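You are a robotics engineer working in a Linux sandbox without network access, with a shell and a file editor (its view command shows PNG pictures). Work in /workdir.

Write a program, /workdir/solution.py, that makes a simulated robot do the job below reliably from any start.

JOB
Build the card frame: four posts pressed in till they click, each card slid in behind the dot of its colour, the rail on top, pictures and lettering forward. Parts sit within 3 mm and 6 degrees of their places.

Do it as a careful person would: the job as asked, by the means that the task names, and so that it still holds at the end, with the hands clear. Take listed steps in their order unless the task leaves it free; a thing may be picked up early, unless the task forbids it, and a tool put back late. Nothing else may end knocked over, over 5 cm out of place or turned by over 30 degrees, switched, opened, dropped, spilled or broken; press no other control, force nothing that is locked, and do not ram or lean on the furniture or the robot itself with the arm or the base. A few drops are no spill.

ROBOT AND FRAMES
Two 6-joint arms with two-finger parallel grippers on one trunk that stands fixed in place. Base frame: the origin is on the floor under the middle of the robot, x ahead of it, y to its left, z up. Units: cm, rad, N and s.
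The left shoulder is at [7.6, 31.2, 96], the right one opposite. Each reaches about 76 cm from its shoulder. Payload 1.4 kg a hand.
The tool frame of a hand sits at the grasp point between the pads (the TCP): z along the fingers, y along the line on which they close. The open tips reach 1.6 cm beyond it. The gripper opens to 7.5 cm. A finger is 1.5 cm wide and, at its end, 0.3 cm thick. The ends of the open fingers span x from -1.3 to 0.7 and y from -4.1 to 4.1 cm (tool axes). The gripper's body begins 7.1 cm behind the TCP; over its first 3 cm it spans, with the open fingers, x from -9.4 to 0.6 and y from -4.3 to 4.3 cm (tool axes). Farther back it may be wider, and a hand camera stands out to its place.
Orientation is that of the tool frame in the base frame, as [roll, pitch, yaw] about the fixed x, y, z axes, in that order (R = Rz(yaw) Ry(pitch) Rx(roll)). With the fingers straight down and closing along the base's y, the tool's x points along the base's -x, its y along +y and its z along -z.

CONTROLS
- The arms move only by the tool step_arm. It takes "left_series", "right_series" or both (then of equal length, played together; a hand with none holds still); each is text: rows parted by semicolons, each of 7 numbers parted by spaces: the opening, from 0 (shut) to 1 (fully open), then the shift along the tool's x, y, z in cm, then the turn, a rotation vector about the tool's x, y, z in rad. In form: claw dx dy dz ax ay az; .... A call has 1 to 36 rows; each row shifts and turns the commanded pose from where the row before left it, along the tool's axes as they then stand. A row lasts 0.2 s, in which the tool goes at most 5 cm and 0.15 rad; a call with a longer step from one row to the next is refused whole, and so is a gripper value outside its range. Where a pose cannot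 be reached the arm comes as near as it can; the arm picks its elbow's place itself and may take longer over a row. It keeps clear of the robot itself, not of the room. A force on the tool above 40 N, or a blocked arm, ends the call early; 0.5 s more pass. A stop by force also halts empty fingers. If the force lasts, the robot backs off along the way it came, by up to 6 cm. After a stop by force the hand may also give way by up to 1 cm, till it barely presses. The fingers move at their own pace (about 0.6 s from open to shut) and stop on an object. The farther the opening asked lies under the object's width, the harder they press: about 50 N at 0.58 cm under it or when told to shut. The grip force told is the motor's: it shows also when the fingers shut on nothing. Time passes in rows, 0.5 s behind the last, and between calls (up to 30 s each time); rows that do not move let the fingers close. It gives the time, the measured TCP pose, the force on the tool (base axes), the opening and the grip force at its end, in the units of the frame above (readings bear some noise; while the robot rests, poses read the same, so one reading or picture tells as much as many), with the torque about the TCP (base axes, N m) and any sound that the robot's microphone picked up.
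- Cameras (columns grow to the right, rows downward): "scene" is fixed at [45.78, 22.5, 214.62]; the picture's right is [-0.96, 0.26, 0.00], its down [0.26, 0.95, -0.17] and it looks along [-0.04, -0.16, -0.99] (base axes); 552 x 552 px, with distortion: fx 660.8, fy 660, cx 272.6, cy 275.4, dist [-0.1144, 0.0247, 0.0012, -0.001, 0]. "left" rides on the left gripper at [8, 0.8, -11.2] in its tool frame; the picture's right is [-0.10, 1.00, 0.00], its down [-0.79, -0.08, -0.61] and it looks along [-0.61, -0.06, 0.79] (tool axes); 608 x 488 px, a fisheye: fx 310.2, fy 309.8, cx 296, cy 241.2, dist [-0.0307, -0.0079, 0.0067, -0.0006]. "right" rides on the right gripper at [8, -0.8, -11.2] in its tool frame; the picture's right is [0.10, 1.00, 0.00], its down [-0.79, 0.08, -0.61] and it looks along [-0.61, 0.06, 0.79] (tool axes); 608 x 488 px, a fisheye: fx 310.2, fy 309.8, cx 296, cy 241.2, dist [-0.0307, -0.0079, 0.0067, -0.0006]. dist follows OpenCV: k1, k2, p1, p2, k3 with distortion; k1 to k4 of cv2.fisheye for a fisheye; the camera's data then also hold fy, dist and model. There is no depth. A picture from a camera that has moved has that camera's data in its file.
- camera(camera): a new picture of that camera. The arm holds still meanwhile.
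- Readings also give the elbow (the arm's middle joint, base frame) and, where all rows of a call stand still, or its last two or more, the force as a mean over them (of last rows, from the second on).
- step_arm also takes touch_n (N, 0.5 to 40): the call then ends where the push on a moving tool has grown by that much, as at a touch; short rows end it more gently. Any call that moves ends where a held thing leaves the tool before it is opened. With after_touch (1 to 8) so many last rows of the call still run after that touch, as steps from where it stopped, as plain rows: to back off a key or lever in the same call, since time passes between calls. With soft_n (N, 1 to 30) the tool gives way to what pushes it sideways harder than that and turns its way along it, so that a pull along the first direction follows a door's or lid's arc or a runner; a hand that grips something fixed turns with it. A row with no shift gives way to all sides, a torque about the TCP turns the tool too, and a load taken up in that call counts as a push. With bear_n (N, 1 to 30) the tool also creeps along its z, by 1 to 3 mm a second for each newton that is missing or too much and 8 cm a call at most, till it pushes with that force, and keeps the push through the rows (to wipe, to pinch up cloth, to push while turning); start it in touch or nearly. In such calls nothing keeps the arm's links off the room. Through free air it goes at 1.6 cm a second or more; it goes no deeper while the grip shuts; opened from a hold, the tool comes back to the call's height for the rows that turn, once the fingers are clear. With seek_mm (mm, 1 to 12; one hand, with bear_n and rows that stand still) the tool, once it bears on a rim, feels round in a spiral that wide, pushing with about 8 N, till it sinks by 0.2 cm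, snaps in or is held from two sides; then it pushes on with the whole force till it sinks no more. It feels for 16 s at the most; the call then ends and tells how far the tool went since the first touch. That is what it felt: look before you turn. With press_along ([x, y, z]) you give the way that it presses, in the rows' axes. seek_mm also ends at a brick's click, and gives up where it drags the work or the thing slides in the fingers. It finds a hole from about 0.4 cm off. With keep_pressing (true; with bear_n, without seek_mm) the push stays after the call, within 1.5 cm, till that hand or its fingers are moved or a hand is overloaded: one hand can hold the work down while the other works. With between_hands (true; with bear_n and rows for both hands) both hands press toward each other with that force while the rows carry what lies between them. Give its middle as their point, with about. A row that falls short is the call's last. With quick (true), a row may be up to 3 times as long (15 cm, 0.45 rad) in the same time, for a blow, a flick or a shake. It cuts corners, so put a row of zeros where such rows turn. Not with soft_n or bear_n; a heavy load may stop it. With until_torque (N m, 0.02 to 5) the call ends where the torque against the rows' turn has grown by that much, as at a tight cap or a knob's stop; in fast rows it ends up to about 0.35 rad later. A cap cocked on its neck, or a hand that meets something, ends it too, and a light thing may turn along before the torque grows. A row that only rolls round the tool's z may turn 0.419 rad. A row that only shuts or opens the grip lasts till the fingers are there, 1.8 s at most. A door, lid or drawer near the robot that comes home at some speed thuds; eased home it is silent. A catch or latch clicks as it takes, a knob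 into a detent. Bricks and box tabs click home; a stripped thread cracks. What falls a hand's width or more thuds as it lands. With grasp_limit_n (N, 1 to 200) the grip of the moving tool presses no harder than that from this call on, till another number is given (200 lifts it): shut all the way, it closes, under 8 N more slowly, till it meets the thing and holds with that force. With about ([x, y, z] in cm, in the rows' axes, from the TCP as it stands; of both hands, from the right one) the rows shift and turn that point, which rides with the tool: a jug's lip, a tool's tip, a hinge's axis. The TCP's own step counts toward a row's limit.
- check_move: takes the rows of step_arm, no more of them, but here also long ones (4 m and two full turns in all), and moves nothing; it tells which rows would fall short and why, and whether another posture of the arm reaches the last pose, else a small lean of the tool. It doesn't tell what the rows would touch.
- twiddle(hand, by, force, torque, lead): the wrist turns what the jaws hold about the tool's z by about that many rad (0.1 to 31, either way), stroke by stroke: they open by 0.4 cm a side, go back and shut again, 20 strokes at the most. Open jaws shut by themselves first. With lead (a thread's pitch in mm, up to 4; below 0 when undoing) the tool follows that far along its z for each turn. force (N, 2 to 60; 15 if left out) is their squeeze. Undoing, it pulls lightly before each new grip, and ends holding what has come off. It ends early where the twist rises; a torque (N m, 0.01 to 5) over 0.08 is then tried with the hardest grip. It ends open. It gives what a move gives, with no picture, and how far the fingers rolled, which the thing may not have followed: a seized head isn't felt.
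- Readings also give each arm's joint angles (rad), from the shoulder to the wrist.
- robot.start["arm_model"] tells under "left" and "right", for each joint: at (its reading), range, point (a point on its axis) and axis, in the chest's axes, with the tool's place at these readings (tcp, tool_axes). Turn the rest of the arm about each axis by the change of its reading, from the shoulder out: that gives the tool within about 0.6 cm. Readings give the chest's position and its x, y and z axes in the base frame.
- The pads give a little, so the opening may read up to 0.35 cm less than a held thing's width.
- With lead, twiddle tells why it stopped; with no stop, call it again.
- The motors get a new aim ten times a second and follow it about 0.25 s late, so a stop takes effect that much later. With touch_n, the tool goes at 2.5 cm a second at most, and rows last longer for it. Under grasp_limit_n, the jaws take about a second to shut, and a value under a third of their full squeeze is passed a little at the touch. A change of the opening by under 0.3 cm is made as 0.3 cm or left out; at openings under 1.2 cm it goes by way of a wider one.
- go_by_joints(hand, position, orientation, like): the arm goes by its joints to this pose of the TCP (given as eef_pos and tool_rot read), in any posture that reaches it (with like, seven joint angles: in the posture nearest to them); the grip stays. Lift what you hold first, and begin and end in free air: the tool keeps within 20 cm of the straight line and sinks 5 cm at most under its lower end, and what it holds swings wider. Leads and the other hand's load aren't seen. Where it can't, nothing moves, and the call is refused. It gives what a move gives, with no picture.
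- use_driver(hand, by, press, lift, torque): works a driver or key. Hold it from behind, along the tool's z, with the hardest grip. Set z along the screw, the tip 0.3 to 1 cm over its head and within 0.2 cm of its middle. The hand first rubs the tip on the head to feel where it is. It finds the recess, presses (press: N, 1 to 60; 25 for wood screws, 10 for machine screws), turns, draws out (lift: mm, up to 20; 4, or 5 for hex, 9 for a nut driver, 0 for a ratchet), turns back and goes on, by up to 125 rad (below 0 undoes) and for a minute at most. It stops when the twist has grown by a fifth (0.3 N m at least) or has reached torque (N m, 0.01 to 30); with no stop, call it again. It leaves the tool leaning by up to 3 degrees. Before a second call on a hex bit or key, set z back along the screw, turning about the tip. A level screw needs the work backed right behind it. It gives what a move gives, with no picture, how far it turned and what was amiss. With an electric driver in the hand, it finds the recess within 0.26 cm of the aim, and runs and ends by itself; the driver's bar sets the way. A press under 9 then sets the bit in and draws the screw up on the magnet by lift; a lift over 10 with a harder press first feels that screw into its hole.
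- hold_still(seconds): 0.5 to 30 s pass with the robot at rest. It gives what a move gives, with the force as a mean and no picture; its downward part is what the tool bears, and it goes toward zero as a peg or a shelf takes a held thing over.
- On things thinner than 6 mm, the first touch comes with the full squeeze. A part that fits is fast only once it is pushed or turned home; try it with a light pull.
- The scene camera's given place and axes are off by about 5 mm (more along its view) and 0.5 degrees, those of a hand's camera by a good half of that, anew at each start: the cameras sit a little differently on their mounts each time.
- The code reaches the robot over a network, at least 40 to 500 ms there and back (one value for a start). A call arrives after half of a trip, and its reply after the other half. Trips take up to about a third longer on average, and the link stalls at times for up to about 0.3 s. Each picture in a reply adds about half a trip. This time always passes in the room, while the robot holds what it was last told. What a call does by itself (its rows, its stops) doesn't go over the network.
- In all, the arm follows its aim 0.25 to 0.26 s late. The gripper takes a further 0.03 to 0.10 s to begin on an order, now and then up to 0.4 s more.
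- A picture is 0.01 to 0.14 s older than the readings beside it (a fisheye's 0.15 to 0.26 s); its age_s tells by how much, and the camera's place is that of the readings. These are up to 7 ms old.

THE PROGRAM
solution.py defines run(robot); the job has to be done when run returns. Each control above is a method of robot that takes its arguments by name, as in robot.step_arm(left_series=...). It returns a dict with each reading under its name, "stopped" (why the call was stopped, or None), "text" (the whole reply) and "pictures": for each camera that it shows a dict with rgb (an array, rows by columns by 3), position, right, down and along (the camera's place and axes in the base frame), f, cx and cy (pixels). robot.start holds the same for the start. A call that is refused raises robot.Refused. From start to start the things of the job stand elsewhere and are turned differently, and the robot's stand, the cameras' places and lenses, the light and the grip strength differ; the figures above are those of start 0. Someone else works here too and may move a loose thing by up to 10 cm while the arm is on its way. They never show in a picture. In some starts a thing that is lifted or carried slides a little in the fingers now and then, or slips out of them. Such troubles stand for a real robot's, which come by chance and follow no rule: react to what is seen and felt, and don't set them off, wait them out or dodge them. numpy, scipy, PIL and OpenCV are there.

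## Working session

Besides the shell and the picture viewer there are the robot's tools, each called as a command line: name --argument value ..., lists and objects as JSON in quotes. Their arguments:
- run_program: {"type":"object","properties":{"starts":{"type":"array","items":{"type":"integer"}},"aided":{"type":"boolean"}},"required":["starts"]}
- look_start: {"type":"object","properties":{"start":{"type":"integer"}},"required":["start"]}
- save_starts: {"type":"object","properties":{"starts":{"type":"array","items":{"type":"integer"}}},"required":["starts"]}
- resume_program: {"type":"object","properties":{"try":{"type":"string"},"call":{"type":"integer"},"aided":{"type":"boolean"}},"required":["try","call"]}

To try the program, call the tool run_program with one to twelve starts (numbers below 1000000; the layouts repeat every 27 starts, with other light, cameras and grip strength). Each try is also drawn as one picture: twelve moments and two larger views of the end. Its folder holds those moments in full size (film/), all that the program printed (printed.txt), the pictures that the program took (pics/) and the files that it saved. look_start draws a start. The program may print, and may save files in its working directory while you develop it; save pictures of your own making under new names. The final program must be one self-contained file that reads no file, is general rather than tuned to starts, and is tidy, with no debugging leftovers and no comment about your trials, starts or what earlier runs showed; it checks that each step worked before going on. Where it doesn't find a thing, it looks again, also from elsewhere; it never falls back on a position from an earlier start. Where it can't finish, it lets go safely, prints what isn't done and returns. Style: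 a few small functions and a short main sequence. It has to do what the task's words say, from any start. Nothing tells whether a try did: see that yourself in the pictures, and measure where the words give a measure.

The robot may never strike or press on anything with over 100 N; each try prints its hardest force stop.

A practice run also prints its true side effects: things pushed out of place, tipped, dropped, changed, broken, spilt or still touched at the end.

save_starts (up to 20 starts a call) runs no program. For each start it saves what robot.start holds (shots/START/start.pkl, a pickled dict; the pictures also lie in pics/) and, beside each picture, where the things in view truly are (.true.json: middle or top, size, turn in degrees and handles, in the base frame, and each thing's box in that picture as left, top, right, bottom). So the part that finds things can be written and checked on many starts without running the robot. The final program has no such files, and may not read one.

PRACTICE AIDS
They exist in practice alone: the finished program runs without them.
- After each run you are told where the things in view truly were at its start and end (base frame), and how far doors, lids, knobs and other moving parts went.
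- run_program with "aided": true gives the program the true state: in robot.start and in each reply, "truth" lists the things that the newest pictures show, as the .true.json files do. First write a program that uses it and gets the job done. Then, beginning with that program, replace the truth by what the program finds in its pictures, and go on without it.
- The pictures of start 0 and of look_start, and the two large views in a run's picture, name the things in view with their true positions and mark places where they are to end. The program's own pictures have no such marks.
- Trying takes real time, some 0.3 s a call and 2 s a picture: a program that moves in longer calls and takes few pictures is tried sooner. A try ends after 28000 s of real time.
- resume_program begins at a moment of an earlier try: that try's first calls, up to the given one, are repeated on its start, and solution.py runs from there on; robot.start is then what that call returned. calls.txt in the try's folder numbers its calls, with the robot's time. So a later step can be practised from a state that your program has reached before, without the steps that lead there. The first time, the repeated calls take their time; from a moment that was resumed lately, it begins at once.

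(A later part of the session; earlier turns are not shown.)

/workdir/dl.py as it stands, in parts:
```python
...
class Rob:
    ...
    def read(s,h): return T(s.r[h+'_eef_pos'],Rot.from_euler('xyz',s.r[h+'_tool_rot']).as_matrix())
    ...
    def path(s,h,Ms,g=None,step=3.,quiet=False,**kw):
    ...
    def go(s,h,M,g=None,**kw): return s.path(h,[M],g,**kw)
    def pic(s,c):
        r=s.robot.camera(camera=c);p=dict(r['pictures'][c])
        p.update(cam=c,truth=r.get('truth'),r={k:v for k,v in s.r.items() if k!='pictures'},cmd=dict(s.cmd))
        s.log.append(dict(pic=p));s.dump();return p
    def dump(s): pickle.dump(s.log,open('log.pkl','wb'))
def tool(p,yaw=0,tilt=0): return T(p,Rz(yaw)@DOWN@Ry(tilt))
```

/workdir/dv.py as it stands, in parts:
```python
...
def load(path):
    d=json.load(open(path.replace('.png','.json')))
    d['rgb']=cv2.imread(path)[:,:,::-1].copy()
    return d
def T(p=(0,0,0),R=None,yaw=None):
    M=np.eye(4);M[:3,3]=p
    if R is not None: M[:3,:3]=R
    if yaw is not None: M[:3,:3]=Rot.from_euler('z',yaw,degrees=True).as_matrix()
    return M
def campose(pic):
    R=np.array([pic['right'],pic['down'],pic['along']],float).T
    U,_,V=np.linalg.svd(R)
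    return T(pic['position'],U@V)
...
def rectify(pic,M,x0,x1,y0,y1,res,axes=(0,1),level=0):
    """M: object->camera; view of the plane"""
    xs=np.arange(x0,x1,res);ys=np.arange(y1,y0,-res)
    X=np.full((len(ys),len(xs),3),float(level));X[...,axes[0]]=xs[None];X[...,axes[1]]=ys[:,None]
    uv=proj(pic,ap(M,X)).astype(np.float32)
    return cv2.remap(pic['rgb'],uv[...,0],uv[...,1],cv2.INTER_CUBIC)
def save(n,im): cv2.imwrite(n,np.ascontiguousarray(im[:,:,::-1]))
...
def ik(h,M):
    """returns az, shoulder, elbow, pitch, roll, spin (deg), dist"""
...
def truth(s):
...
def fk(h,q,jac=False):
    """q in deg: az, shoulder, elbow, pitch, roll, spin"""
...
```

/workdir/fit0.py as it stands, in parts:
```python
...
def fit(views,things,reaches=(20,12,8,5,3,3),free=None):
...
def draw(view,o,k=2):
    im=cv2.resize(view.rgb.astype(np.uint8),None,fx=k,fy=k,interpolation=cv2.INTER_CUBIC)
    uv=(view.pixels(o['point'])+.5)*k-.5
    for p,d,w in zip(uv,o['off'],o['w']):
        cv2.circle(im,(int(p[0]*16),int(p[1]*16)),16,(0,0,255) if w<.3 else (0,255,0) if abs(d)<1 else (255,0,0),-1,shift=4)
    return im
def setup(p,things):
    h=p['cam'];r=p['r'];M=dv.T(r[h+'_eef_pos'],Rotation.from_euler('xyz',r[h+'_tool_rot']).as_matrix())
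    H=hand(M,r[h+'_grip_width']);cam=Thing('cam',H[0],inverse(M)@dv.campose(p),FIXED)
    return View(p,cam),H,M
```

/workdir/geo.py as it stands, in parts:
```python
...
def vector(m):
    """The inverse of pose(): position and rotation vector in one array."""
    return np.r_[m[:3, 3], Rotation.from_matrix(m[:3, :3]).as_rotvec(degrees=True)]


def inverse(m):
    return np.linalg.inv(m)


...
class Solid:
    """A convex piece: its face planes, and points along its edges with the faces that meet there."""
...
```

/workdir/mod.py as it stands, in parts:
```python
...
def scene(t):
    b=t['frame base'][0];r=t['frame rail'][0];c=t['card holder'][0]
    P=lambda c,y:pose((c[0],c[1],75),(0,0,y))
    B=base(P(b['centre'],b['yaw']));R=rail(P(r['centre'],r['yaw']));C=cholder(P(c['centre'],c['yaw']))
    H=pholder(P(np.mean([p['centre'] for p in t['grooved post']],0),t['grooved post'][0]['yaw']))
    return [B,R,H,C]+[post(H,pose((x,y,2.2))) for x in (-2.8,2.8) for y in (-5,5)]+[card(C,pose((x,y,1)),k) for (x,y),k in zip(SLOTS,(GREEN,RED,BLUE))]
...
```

View /workdir/v/a.png

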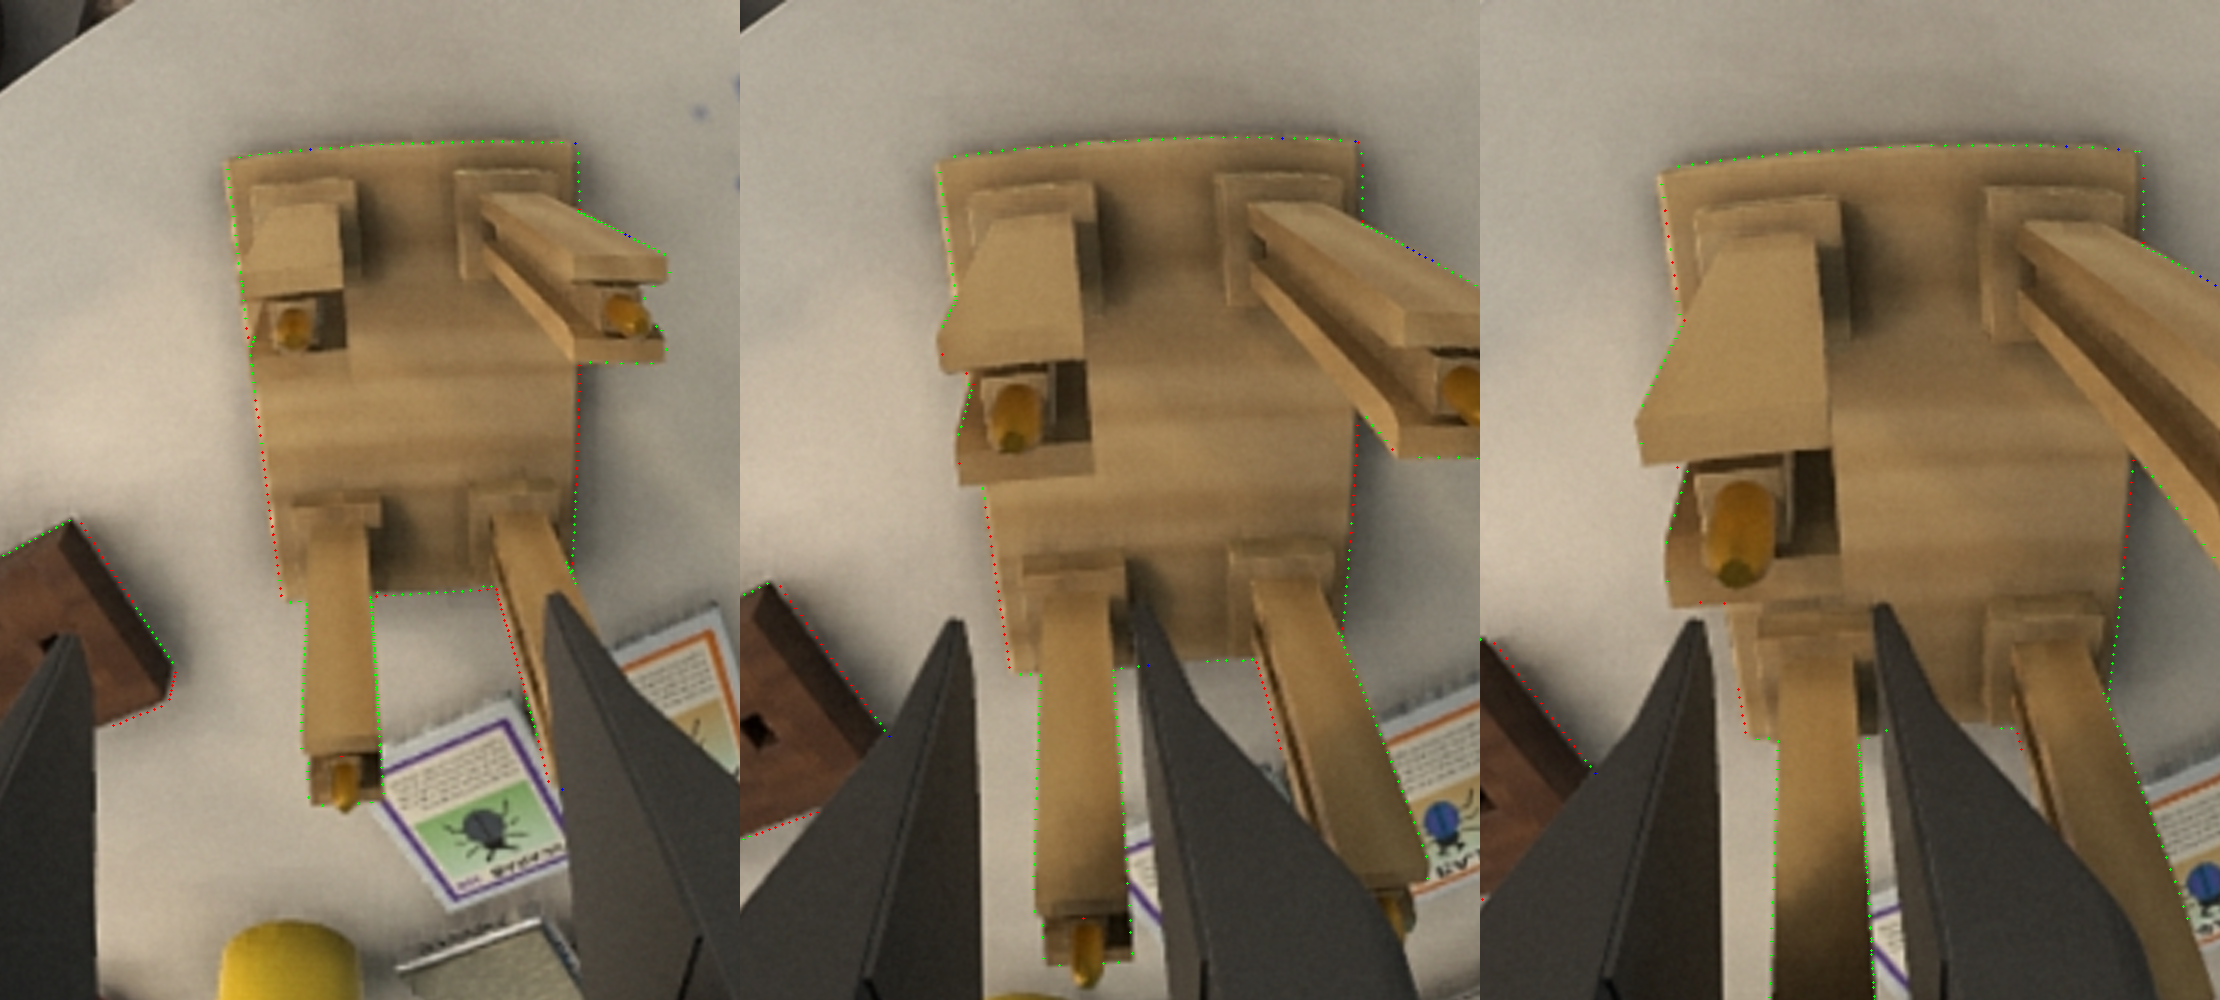

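```bash
cd /workdir && cat > solution.py <<'E'
import sys; sys.path.insert(0,'/workdir')
from dl import *
def run(robot):
    R=Rob(robot);h='left'
    M=tool((44,12,94),0,-20)
    R.go(h,tool((36,25,99),0,-10));R.go(h,M)
    q0=ik(h,M)[:6];st=np.array([.05,.12,.15,.08,.07,.06]);out=[];q=q0.copy()
    for k in [1]*24+[-1]*36+[1]*26+[0,0]:
        q=q+k*st;R.go(h,fk(h,q),quiet=True)
        out.append([q-q0,ik(h,R.read(h))[:6]-q0,R.r['left_ft_force']+[0,0,0]])
    R.r=robot.hold_still(seconds=10);out.append([q-q0,ik(h,R.read(h))[:6]-q0,R.r['left_ft_force']+[0,0,0]])
    pickle.dump(out,open('o.pkl','wb'))
E
python3 -c "import matplotlib; print(matplotlib.__version__)"
```

```text
Traceback (most recent call last):
  File "<string>", line 1, in <module>
    import matplotlib; print(matplotlib.__version__)
    ^^^^^^^^^^^^^^^^^
ModuleNotFoundError: No module named 'matplotlib'
```

run_program --starts '[1,3]' --aided true

```text
start 1: the program ran to its end; ended at 84 s after 91 calls; force stops 0; side effects: none; picture: runs/007_start1/film.png
truly, at the start (base frame, cm): frame base middle [44.0, 6.1, 76.1], turned -95.0 degrees; prize card middle [52.1, -22.2, 81.1], turned -93.0 degrees; prize card middle [46.2, -19.5, 81.1], turned -93.0 degrees; prize card middle [40.1, -21.7, 81.1], turned -93.0 degrees; frame rail middle [34.0, 3.2, 75.8], turned -98.0 degrees; grooved post middle [39.9, 38.2, 82.4], turned -115.0 degrees; grooved post middle [49.0, 34.1, 82.4], turned -115.0 degrees; grooved post middle [37.6, 33.1, 82.4], turned -115.0 degrees; grooved post middle [46.7, 29.0, 82.4], turned -115.0 degrees; card holder middle [46.1, -20.7, 76.3], turned -93.0 degrees; post holder middle [43.3, 33.6, 76.1], turned -115.0 degrees; quarter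 coin middle [59.3, -42.0, 75.5], turned -174.0 degrees; quarter coin middle [59.3, -38.4, 75.5], turned 4.0 degrees; nickel coin middle [59.3, -45.6, 75.5], turned -3.0 degrees; plastic drawer tag middle [57.0, -26.0, 75.3], turned -90.0 degrees; coin dish middle [61.5, -42.0, 75.7], turned -90.0 degrees
truly, at the end (base frame, cm): frame base middle [44.0, 6.1, 76.1], turned -95.0 degrees; prize card middle [52.1, -22.2, 81.1], turned -93.0 degrees; prize card middle [46.2, -19.5, 81.1], turned -93.0 degrees; prize card middle [40.1, -21.7, 81.1], turned -93.0 degrees; frame rail middle [34.0, 3.2, 75.8], turned -98.0 degrees; grooved post middle [39.9, 38.2, 82.4], turned -115.0 degrees; grooved post middle [49.0, 34.1, 82.4], turned -115.0 degrees; grooved post middle [37.6, 33.1, 82.4], turned -115.0 degrees; grooved post middle [46.7, 29.0, 82.4], turned -115.0 degrees; colored pencil middle [64.0, 16.4, 83.3], turned 0.0 degrees; colored pencil middle [66.5, 12.1, 83.3], turned 0.0 degrees; post holder middle [43.3, 33.6, 76.1], turned -115.0 degrees; battery tester test button middle [62.7, 1.0, 77.8], slid to -0.0 (shut 0.0, open 0.3); pencil cup middle [66.5, 15.0, 79.0], turned 0.0 degrees; colored pencil middle [69.0, 16.5, 83.3], turned 0.0 degrees; cased trading card middle [61.0, 27.5, 75.3], turned -90.0 degrees
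truly, parts that move: battery tester test button slides from 0 (shut) to 3 (open) mm: -0 at the start, -0 to -0 on the way, -0 at the end
left t 2.6 cmd [36. 25. 99.] err [-0.32  0.09  0.28] [-0.373  0.431  0.142] dq [ 0.313 -0.35  -0.232  0.949 -0.458 -0.096] [-3.1, 1.3, -1.7] 7.5 
left t 4.4 cmd [44. 12. 94.] err [-0.47  0.24 -0.01] [ 0.034  0.691 -0.309] dq [ 0.137 -0.628  0.835  0.377 -0.398 -0.345] [-2.4, 0.2, -1.2] 7.5

start 3: the program ran to its end; ended at 118 s after 91 calls; force stops 0; side effects: none; picture: runs/007_start3/film.png
truly, at the start (base frame, cm): frame base middle [50.0, 7.1, 76.1], turned -95.0 degrees; prize card middle [56.9, -17.6, 81.1], turned -93.0 degrees; prize card middle [51.0, -14.8, 81.1], turned -93.0 degrees; prize card middle [44.9, -16.8, 81.1], turned -93.0 degrees; frame rail middle [38.7, 8.4, 75.8], turned -85.0 degrees; grooved post middle [39.9, 36.9, 82.4], turned -83.0 degrees; grooved post middle [49.8, 38.1, 82.4], turned -83.0 degrees; grooved post middle [40.6, 31.3, 82.4], turned -83.0 degrees; grooved post middle [50.5, 32.5, 82.4], turned -83.0 degrees; post holder middle [45.2, 34.7, 76.1], turned -83.0 degrees; card holder middle [51.0, -16.0, 76.3], turned -93.0 degrees; quarter coin middle [64.3, -42.0, 75.5], turned -174.0 degrees; quarter coin middle [64.3, -38.4, 75.5], turned 4.0 degrees; nickel coin middle [64.3, -45.6, 75.5], turned -3.0 degrees; plastic drawer tag middle [62.0, -26.0, 75.3], turned -90.0 degrees; coin dish middle [66.5, -42.0, 75.7], turned -90.0 degrees
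truly, at the end (base frame, cm): frame base middle [50.0, 7.1, 76.1], turned -95.0 degrees; prize card middle [56.9, -17.6, 81.1], turned -93.0 degrees; prize card middle [51.0, -14.8, 81.1], turned -93.0 degrees; prize card middle [44.9, -16.8, 81.1], turned -93.0 degrees; frame rail middle [38.7, 8.4, 75.8], turned -85.0 degrees; grooved post middle [39.9, 36.9, 82.4], turned -83.0 degrees; grooved post middle [49.8, 38.1, 82.4], turned -83.0 degrees; grooved post middle [40.6, 31.3, 82.4], turned -83.0 degrees; grooved post middle [50.5, 32.5, 82.4], turned -83.0 degrees; post holder middle [45.2, 34.7, 76.1], turned -83.0 degrees; colored pencil middle [69.0, 16.4, 83.3], turned 0.0 degrees; colored pencil middle [71.5, 12.1, 83.3], turned 0.0 degrees; battery tester test button middle [67.7, 1.0, 77.8], slid to -0.0 (shut 0.0, open 0.3); pencil cup middle [71.5, 15.0, 79.0], turned 0.0 degrees; cased trading card middle [66.0, 27.5, 75.3], turned -90.0 degrees; colored pencil middle [74.0, 16.5, 83.3], turned 0.0 degrees
truly, parts that move: battery tester test button slides from 0 (shut) to 3 (open) mm: -0 at the start, -0 to -0 on the way, -0 at the end
left t 3.0 cmd [36. 25. 99.] err [-0.37  0.02 -0.03] [-0.371  0.49  -0.27 ] dq [ 0.158 -0.415  0.546  0.286 -0.509 -0.348] [-3.1, -0.1, -2.3] 7.5 
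left t 5.2 cmd [44. 12. 94.] err [-0.44  0.1   0.1 ] [ 0.087  0.519 -0.29 ] dq [-0.075 -0.559  0.504  0.536 -0.21  -0.159] [-2.7, 1.5, -0.2] 7.5
```

```bash
cd /workdir && cat > plot.py <<'E'
import cv2,numpy as np
def plot(series,w=600,h=300,title=''):
    im=np.full((h,w,3),255,np.uint8);a=np.concatenate([np.ravel(s) for s in series]);lo,hi=a.min(),a.max()+1e-9
    for s,c in zip(series,[(200,0,0),(0,0,220),(0,150,0),(0,150,200),(150,0,150),(0,0,0)]):
        P=np.c_[np.linspace(10,w-10,len(s)),h-10-(np.array(s)-lo)/(hi-lo)*(h-30)].astype(int)
        cv2.polylines(im,[P],False,c,1,cv2.LINE_AA)
        for p in P: cv2.circle(im,tuple(map(int,p)),2,c,-1)
    cv2.putText(im,'%s %.2f..%.2f'%(title,lo,hi),(5,14),0,.5,(0,0,0));return im
E
python3 -c "
from plot import *;import pickle
rows=[]
for s in (1,3):
    o=np.array(pickle.load(open(f'runs/007_start{s}/o.pkl','rb')))
    ims=[plot([o[:,0,j],o[:,1,j],o[:,0,j]-o[:,1,j]],title='J%d'%(j+1)) for j in range(6)]
    rows+=[np.hstack(ims[:3]),np.hstack(ims[3:])]
cv2.imwrite('v/a.png',np.vstack(rows))"
```

```text
(no output)
```

View /workdir/v/a.png

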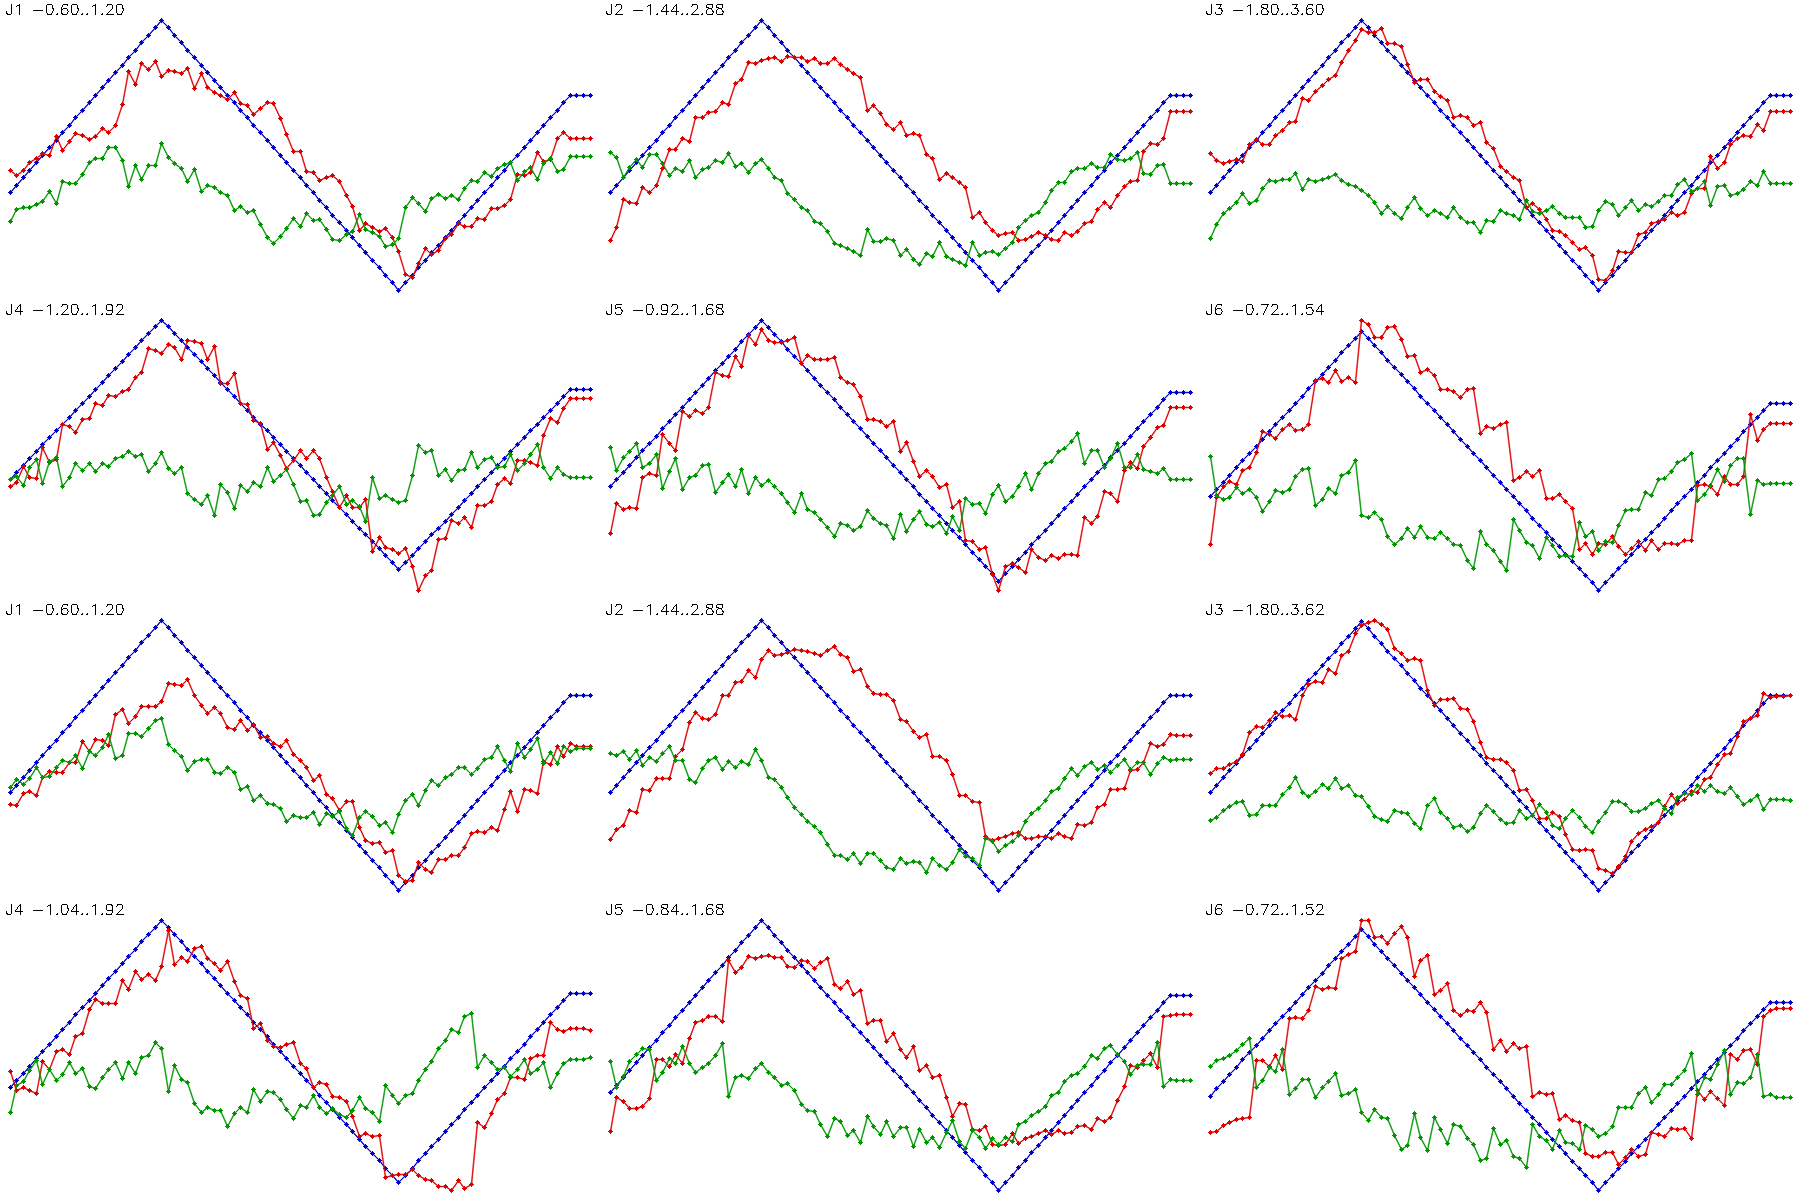

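```bash
cd /workdir && cat > t11.py <<'E'
from dv import *
for run in ('004','005'):
  L=pickle.load(open(f'runs/{run}_start1/log.pkl','rb'))
  D={'left':[],'right':[]}
  for e in L:
    if 'pic' in e: continue
    for h in [e['h']]:
        r=e['r'];j=np.degrees(r[h+'_joint angles']);s=1 if h=='left' else -1
        q=np.array([-s*j[0],j[1],j[3]-90,j[4]-90,s*(j[5]-90),s*j[6]])
        M=T(r[h+'_eef_pos'],Rot.from_euler('xyz',r[h+'_tool_rot']).as_matrix());F=fk(h,q)
        D[h].append(np.r_[M[:3,3]-F[:3,3],np.degrees(Rot.from_matrix(M[:3,:3]@F[:3,:3].T).as_rotvec()),r['chest position']])
  for h in D:
    if D[h]: print(h,np.mean(D[h],0),np.std(D[h],0))
  # idle hand
  print(np.array([e['r']['right_eef_pos']+e['r']['right_tool_rot']+e['r']['right_joint angles'] for e in L if 'pic' not in e][:8]))
E
python3 t11.py
```

```text
Traceback (most recent call last):
  File "/workdir/t11.py", line 3, in <module>
    L=pickle.load(open(f'runs/{run}_start1/log.pkl','rb'))
                  ~~~~^^^^^^^^^^^^^^^^^^^^^^^^^^^^^^^^^^^
FileNotFoundError: [Errno 2] No such file or directory: 'runs/004_start1/log.pkl'
```

```bash
cd /workdir && sed -i "s/('004','005')/('005',)/" t11.py; python3 t11.py
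```

```text
left [ 0.005  0.006  0.007 -0.     0.001  0.008  0.     0.01  96.   ] [0.026 0.026 0.033 0.044 0.075 0.046 0.    0.    0.   ]
right [ 0.004  0.009 -0.001  0.014 -0.011 -0.017 -0.     0.01  96.   ] [0.02  0.026 0.025 0.052 0.05  0.054 0.002 0.    0.   ]
[[ 29.37  -41.48   96.91   -3.131  -0.002   3.138  -0.387   0.106   0.      1.756   1.276   1.581  -0.384]
 [ 29.37  -41.48   96.91   -3.131  -0.002   3.138  -0.387   0.106   0.      1.756   1.276   1.581  -0.384]
 [ 29.37  -41.48   96.91   -3.131  -0.002   3.138  -0.387   0.106   0.      1.756   1.276   1.581  -0.384]
 [ 29.37  -41.48   96.91   -3.131  -0.002   3.138  -0.387   0.106   0.      1.756   1.276   1.581  -0.384]
 [ 29.37  -41.48   96.91   -3.131  -0.002   3.138  -0.387   0.106   0.      1.756   1.276   1.581  -0.384]
 [ 29.37  -41.48   96.91   -3.131  -0.002   3.138  -0.387   0.106   0.      1.756   1.276   1.581  -0.384]
 [ 29.37  -41.48   96.91   -3.131  -0.002   3.138  -0.387   0.106   0.      1.756   1.276   1.581  -0.384]
 [ 29.37  -41.48   96.91   -3.131  -0.002   3.138  -0.387   0.106   0.      1.756   1.276   1.581  -0.384]]
```

```bash
cd /workdir && cat > solution.py <<'E'
import sys; sys.path.insert(0,'/workdir')
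from dl import *
def run(robot):
    R=Rob(robot);h='left';R.dump0=R.dump;R.dump=lambda:0
    M=tool((41,14,92),-10,-10)
    R.go(h,tool((36,25,99),0,-10),quiet=True);R.go(h,M,quiet=True)
    q0=ik(h,M)[:6];st=np.array([.05,.12,.15,.08,.07,.06])*2;q=q0.copy()
    for k in [1]*10+[-1]*18+[1]*12+[0,0]:
        q=q+k*st;R.go(h,fk(h,q),quiet=True);R.pic(h)
    R.dump0()
E
```

```text
(no output)
```

run_program --starts '[2]' --aided true

```text
start 2: the program ran to its end; ended at 72 s after 86 calls; force stops 0; side effects: none; picture: runs/008_start2/film.png
truly, at the start (base frame, cm): frame base middle [46.5, 6.4, 76.1], turned -87.0 degrees; prize card middle [46.2, -21.9, 81.1], turned -103.0 degrees; prize card middle [41.0, -18.2, 81.1], turned -103.0 degrees; prize card middle [34.6, -19.2, 81.1], turned -103.0 degrees; frame rail middle [34.1, 6.9, 75.8], turned -82.0 degrees; grooved post middle [38.0, 35.7, 82.4], turned -103.0 degrees; grooved post middle [47.7, 33.4, 82.4], turned -103.0 degrees; grooved post middle [36.7, 30.2, 82.4], turned -103.0 degrees; grooved post middle [46.4, 28.0, 82.4], turned -103.0 degrees; card holder middle [40.7, -19.4, 76.3], turned -103.0 degrees; post holder middle [42.2, 31.8, 76.1], turned -103.0 degrees; block battery middle [58.5, -8.5, 75.8], turned -90.0 degrees; plastic drawer tag middle [57.0, -18.0, 75.3], turned -90.0 degrees; battery tester test button middle [62.7, 1.0, 77.8], slid to -0.0 (shut 0.0, open 0.3); block battery middle [63.5, -8.5, 75.8], turned -90.0 degrees; tag printer clear button middle [62.4, -18.2, 78.8], slid to -0.0 (shut 0.0, open 0.3)
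truly, at the end (base frame, cm): frame base middle [46.5, 6.4, 76.1], turned -87.0 degrees; prize card middle [46.2, -21.9, 81.1], turned -103.0 degrees; prize card middle [41.0, -18.2, 81.1], turned -103.0 degrees; prize card middle [34.6, -19.2, 81.1], turned -103.0 degrees; frame rail middle [34.1, 6.9, 75.8], turned -82.0 degrees; grooved post middle [38.0, 35.7, 82.4], turned -103.0 degrees; grooved post middle [47.7, 33.4, 82.4], turned -103.0 degrees; grooved post middle [36.7, 30.2, 82.4], turned -103.0 degrees; grooved post middle [46.4, 28.0, 82.4], turned -103.0 degrees; post holder middle [42.2, 31.8, 76.1], turned -103.0 degrees; colored pencil middle [64.0, 16.4, 83.3], turned 0.0 degrees; colored pencil middle [66.5, 12.1, 83.3], turned 0.0 degrees; cased trading card middle [61.0, 27.5, 75.3], turned -90.0 degrees; pencil cup middle [66.5, 15.0, 79.0], turned 0.0 degrees; battery tester test button middle [62.7, 1.0, 77.8], slid to -0.0 (shut 0.0, open 0.3); colored pencil middle [69.0, 16.5, 83.3], turned 0.0 degrees
truly, parts that move: battery tester test button slides from 0 (shut) to 3 (open) mm: -0 at the start, -0 to -0 on the way, -0 at the end; tag printer clear button slides from 0 (shut) to 3 (open) mm: -0 at the start, -0 to -0 on the way, -0 at the end
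```

```bash
cd /workdir && cat > t12.py <<'E'
from fit0 import *
from plot import *
L=[e['pic'] for e in pickle.load(open('runs/008_start2/log.pkl','rb')) if 'pic' in e]
things=scene(dv.truth(2));E=np.eye(4);out=[];h='left'
for i,p in enumerate(L):
    v,H,M=setup(p,things);H[0].local=M@E
    for t in H[1:]: t.solids=[Solid(s.corners,GREY,0) for s in t.solids]
    if i==0:
        fit([v],things+H,(30,20,12,8,5,3,3),free=[H[0]]);fit([v],things+H,(5,3,3))
        dv.save('v/b.png',draw(v,fit([v],things+H,(3,3))[0]))
    o=fit([v],things+H,(5,3,3),free=[H[0]])[0]
    E=inverse(M)@H[0].world
    if i==0: print(vector(E))
    tip=lambda M:(M@[0,0,9,1])[:3]
    out.append([tip(p['cmd'][h]),tip(M),tip(H[0].world)])
o=np.array(out);o-=o.mean(0)
cv2.imwrite('v/a.png',np.vstack([np.hstack([plot([o[:,0,j],o[:,1,j],o[:,2,j]],title='xyz'[j]) for j in range(3)]),np.hstack([plot([o[:,2,j]-o[:,1,j]],title='vis-read') for j in range(3)])]))
E
python3 t12.py
```

```text
[-0.237  1.011  0.259 -2.175  2.311 -2.224]
```

View /workdir/v/a.png

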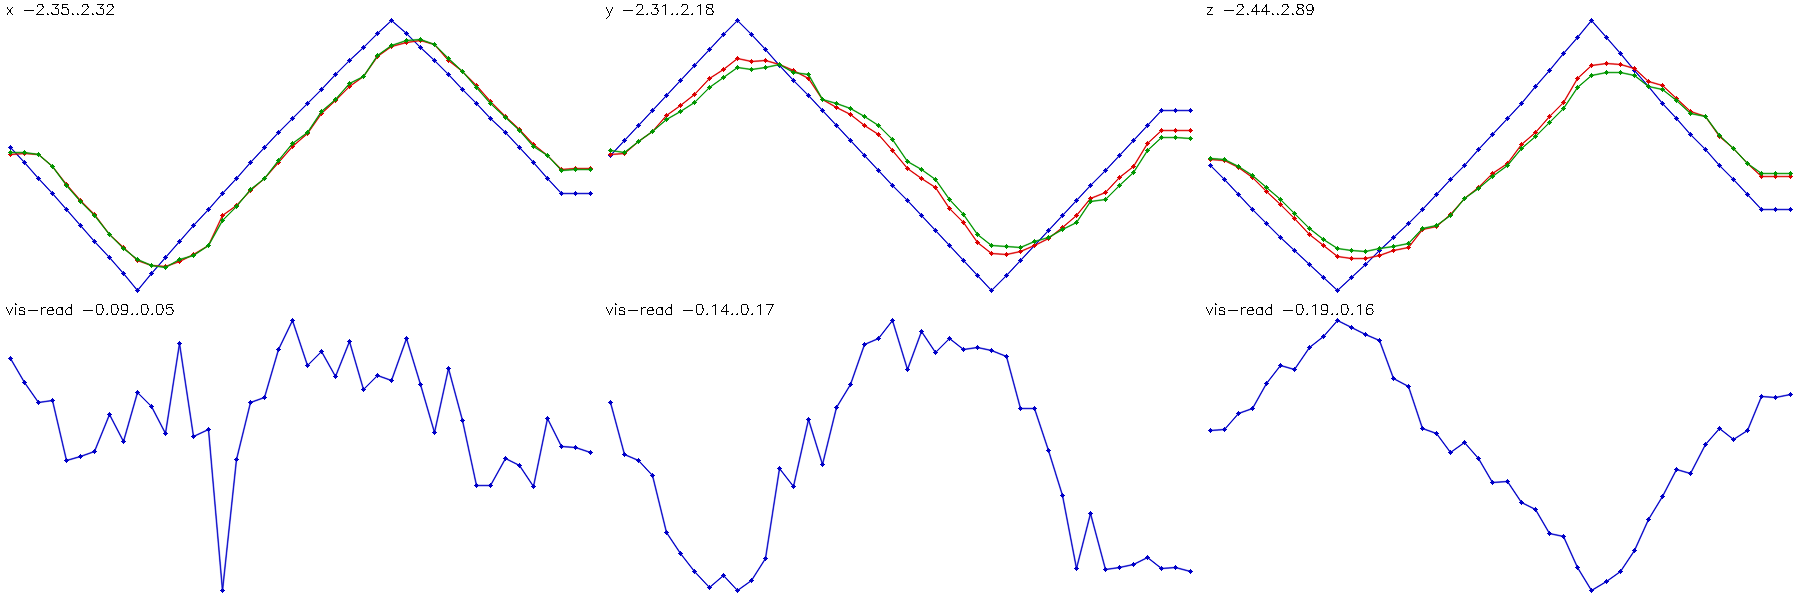

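```bash
cd /workdir && cat > t13.py <<'E'
from dv import *
ims=[]
for s in range(27):
    p=load(f'shots/{s}/pics/000_scene.png')
    ims.append(rectify(p,np.linalg.inv(campose(p)),-52,52,20,78,.28,axes=(1,0),level=76)[:,::-1])
ims+=[ims[0]*0]*3
save('v/a.png',np.vstack([np.hstack(ims[i:i+5]) for i in range(0,30,5)]))
E
python3 t13.py
```

```text
(no output)
```

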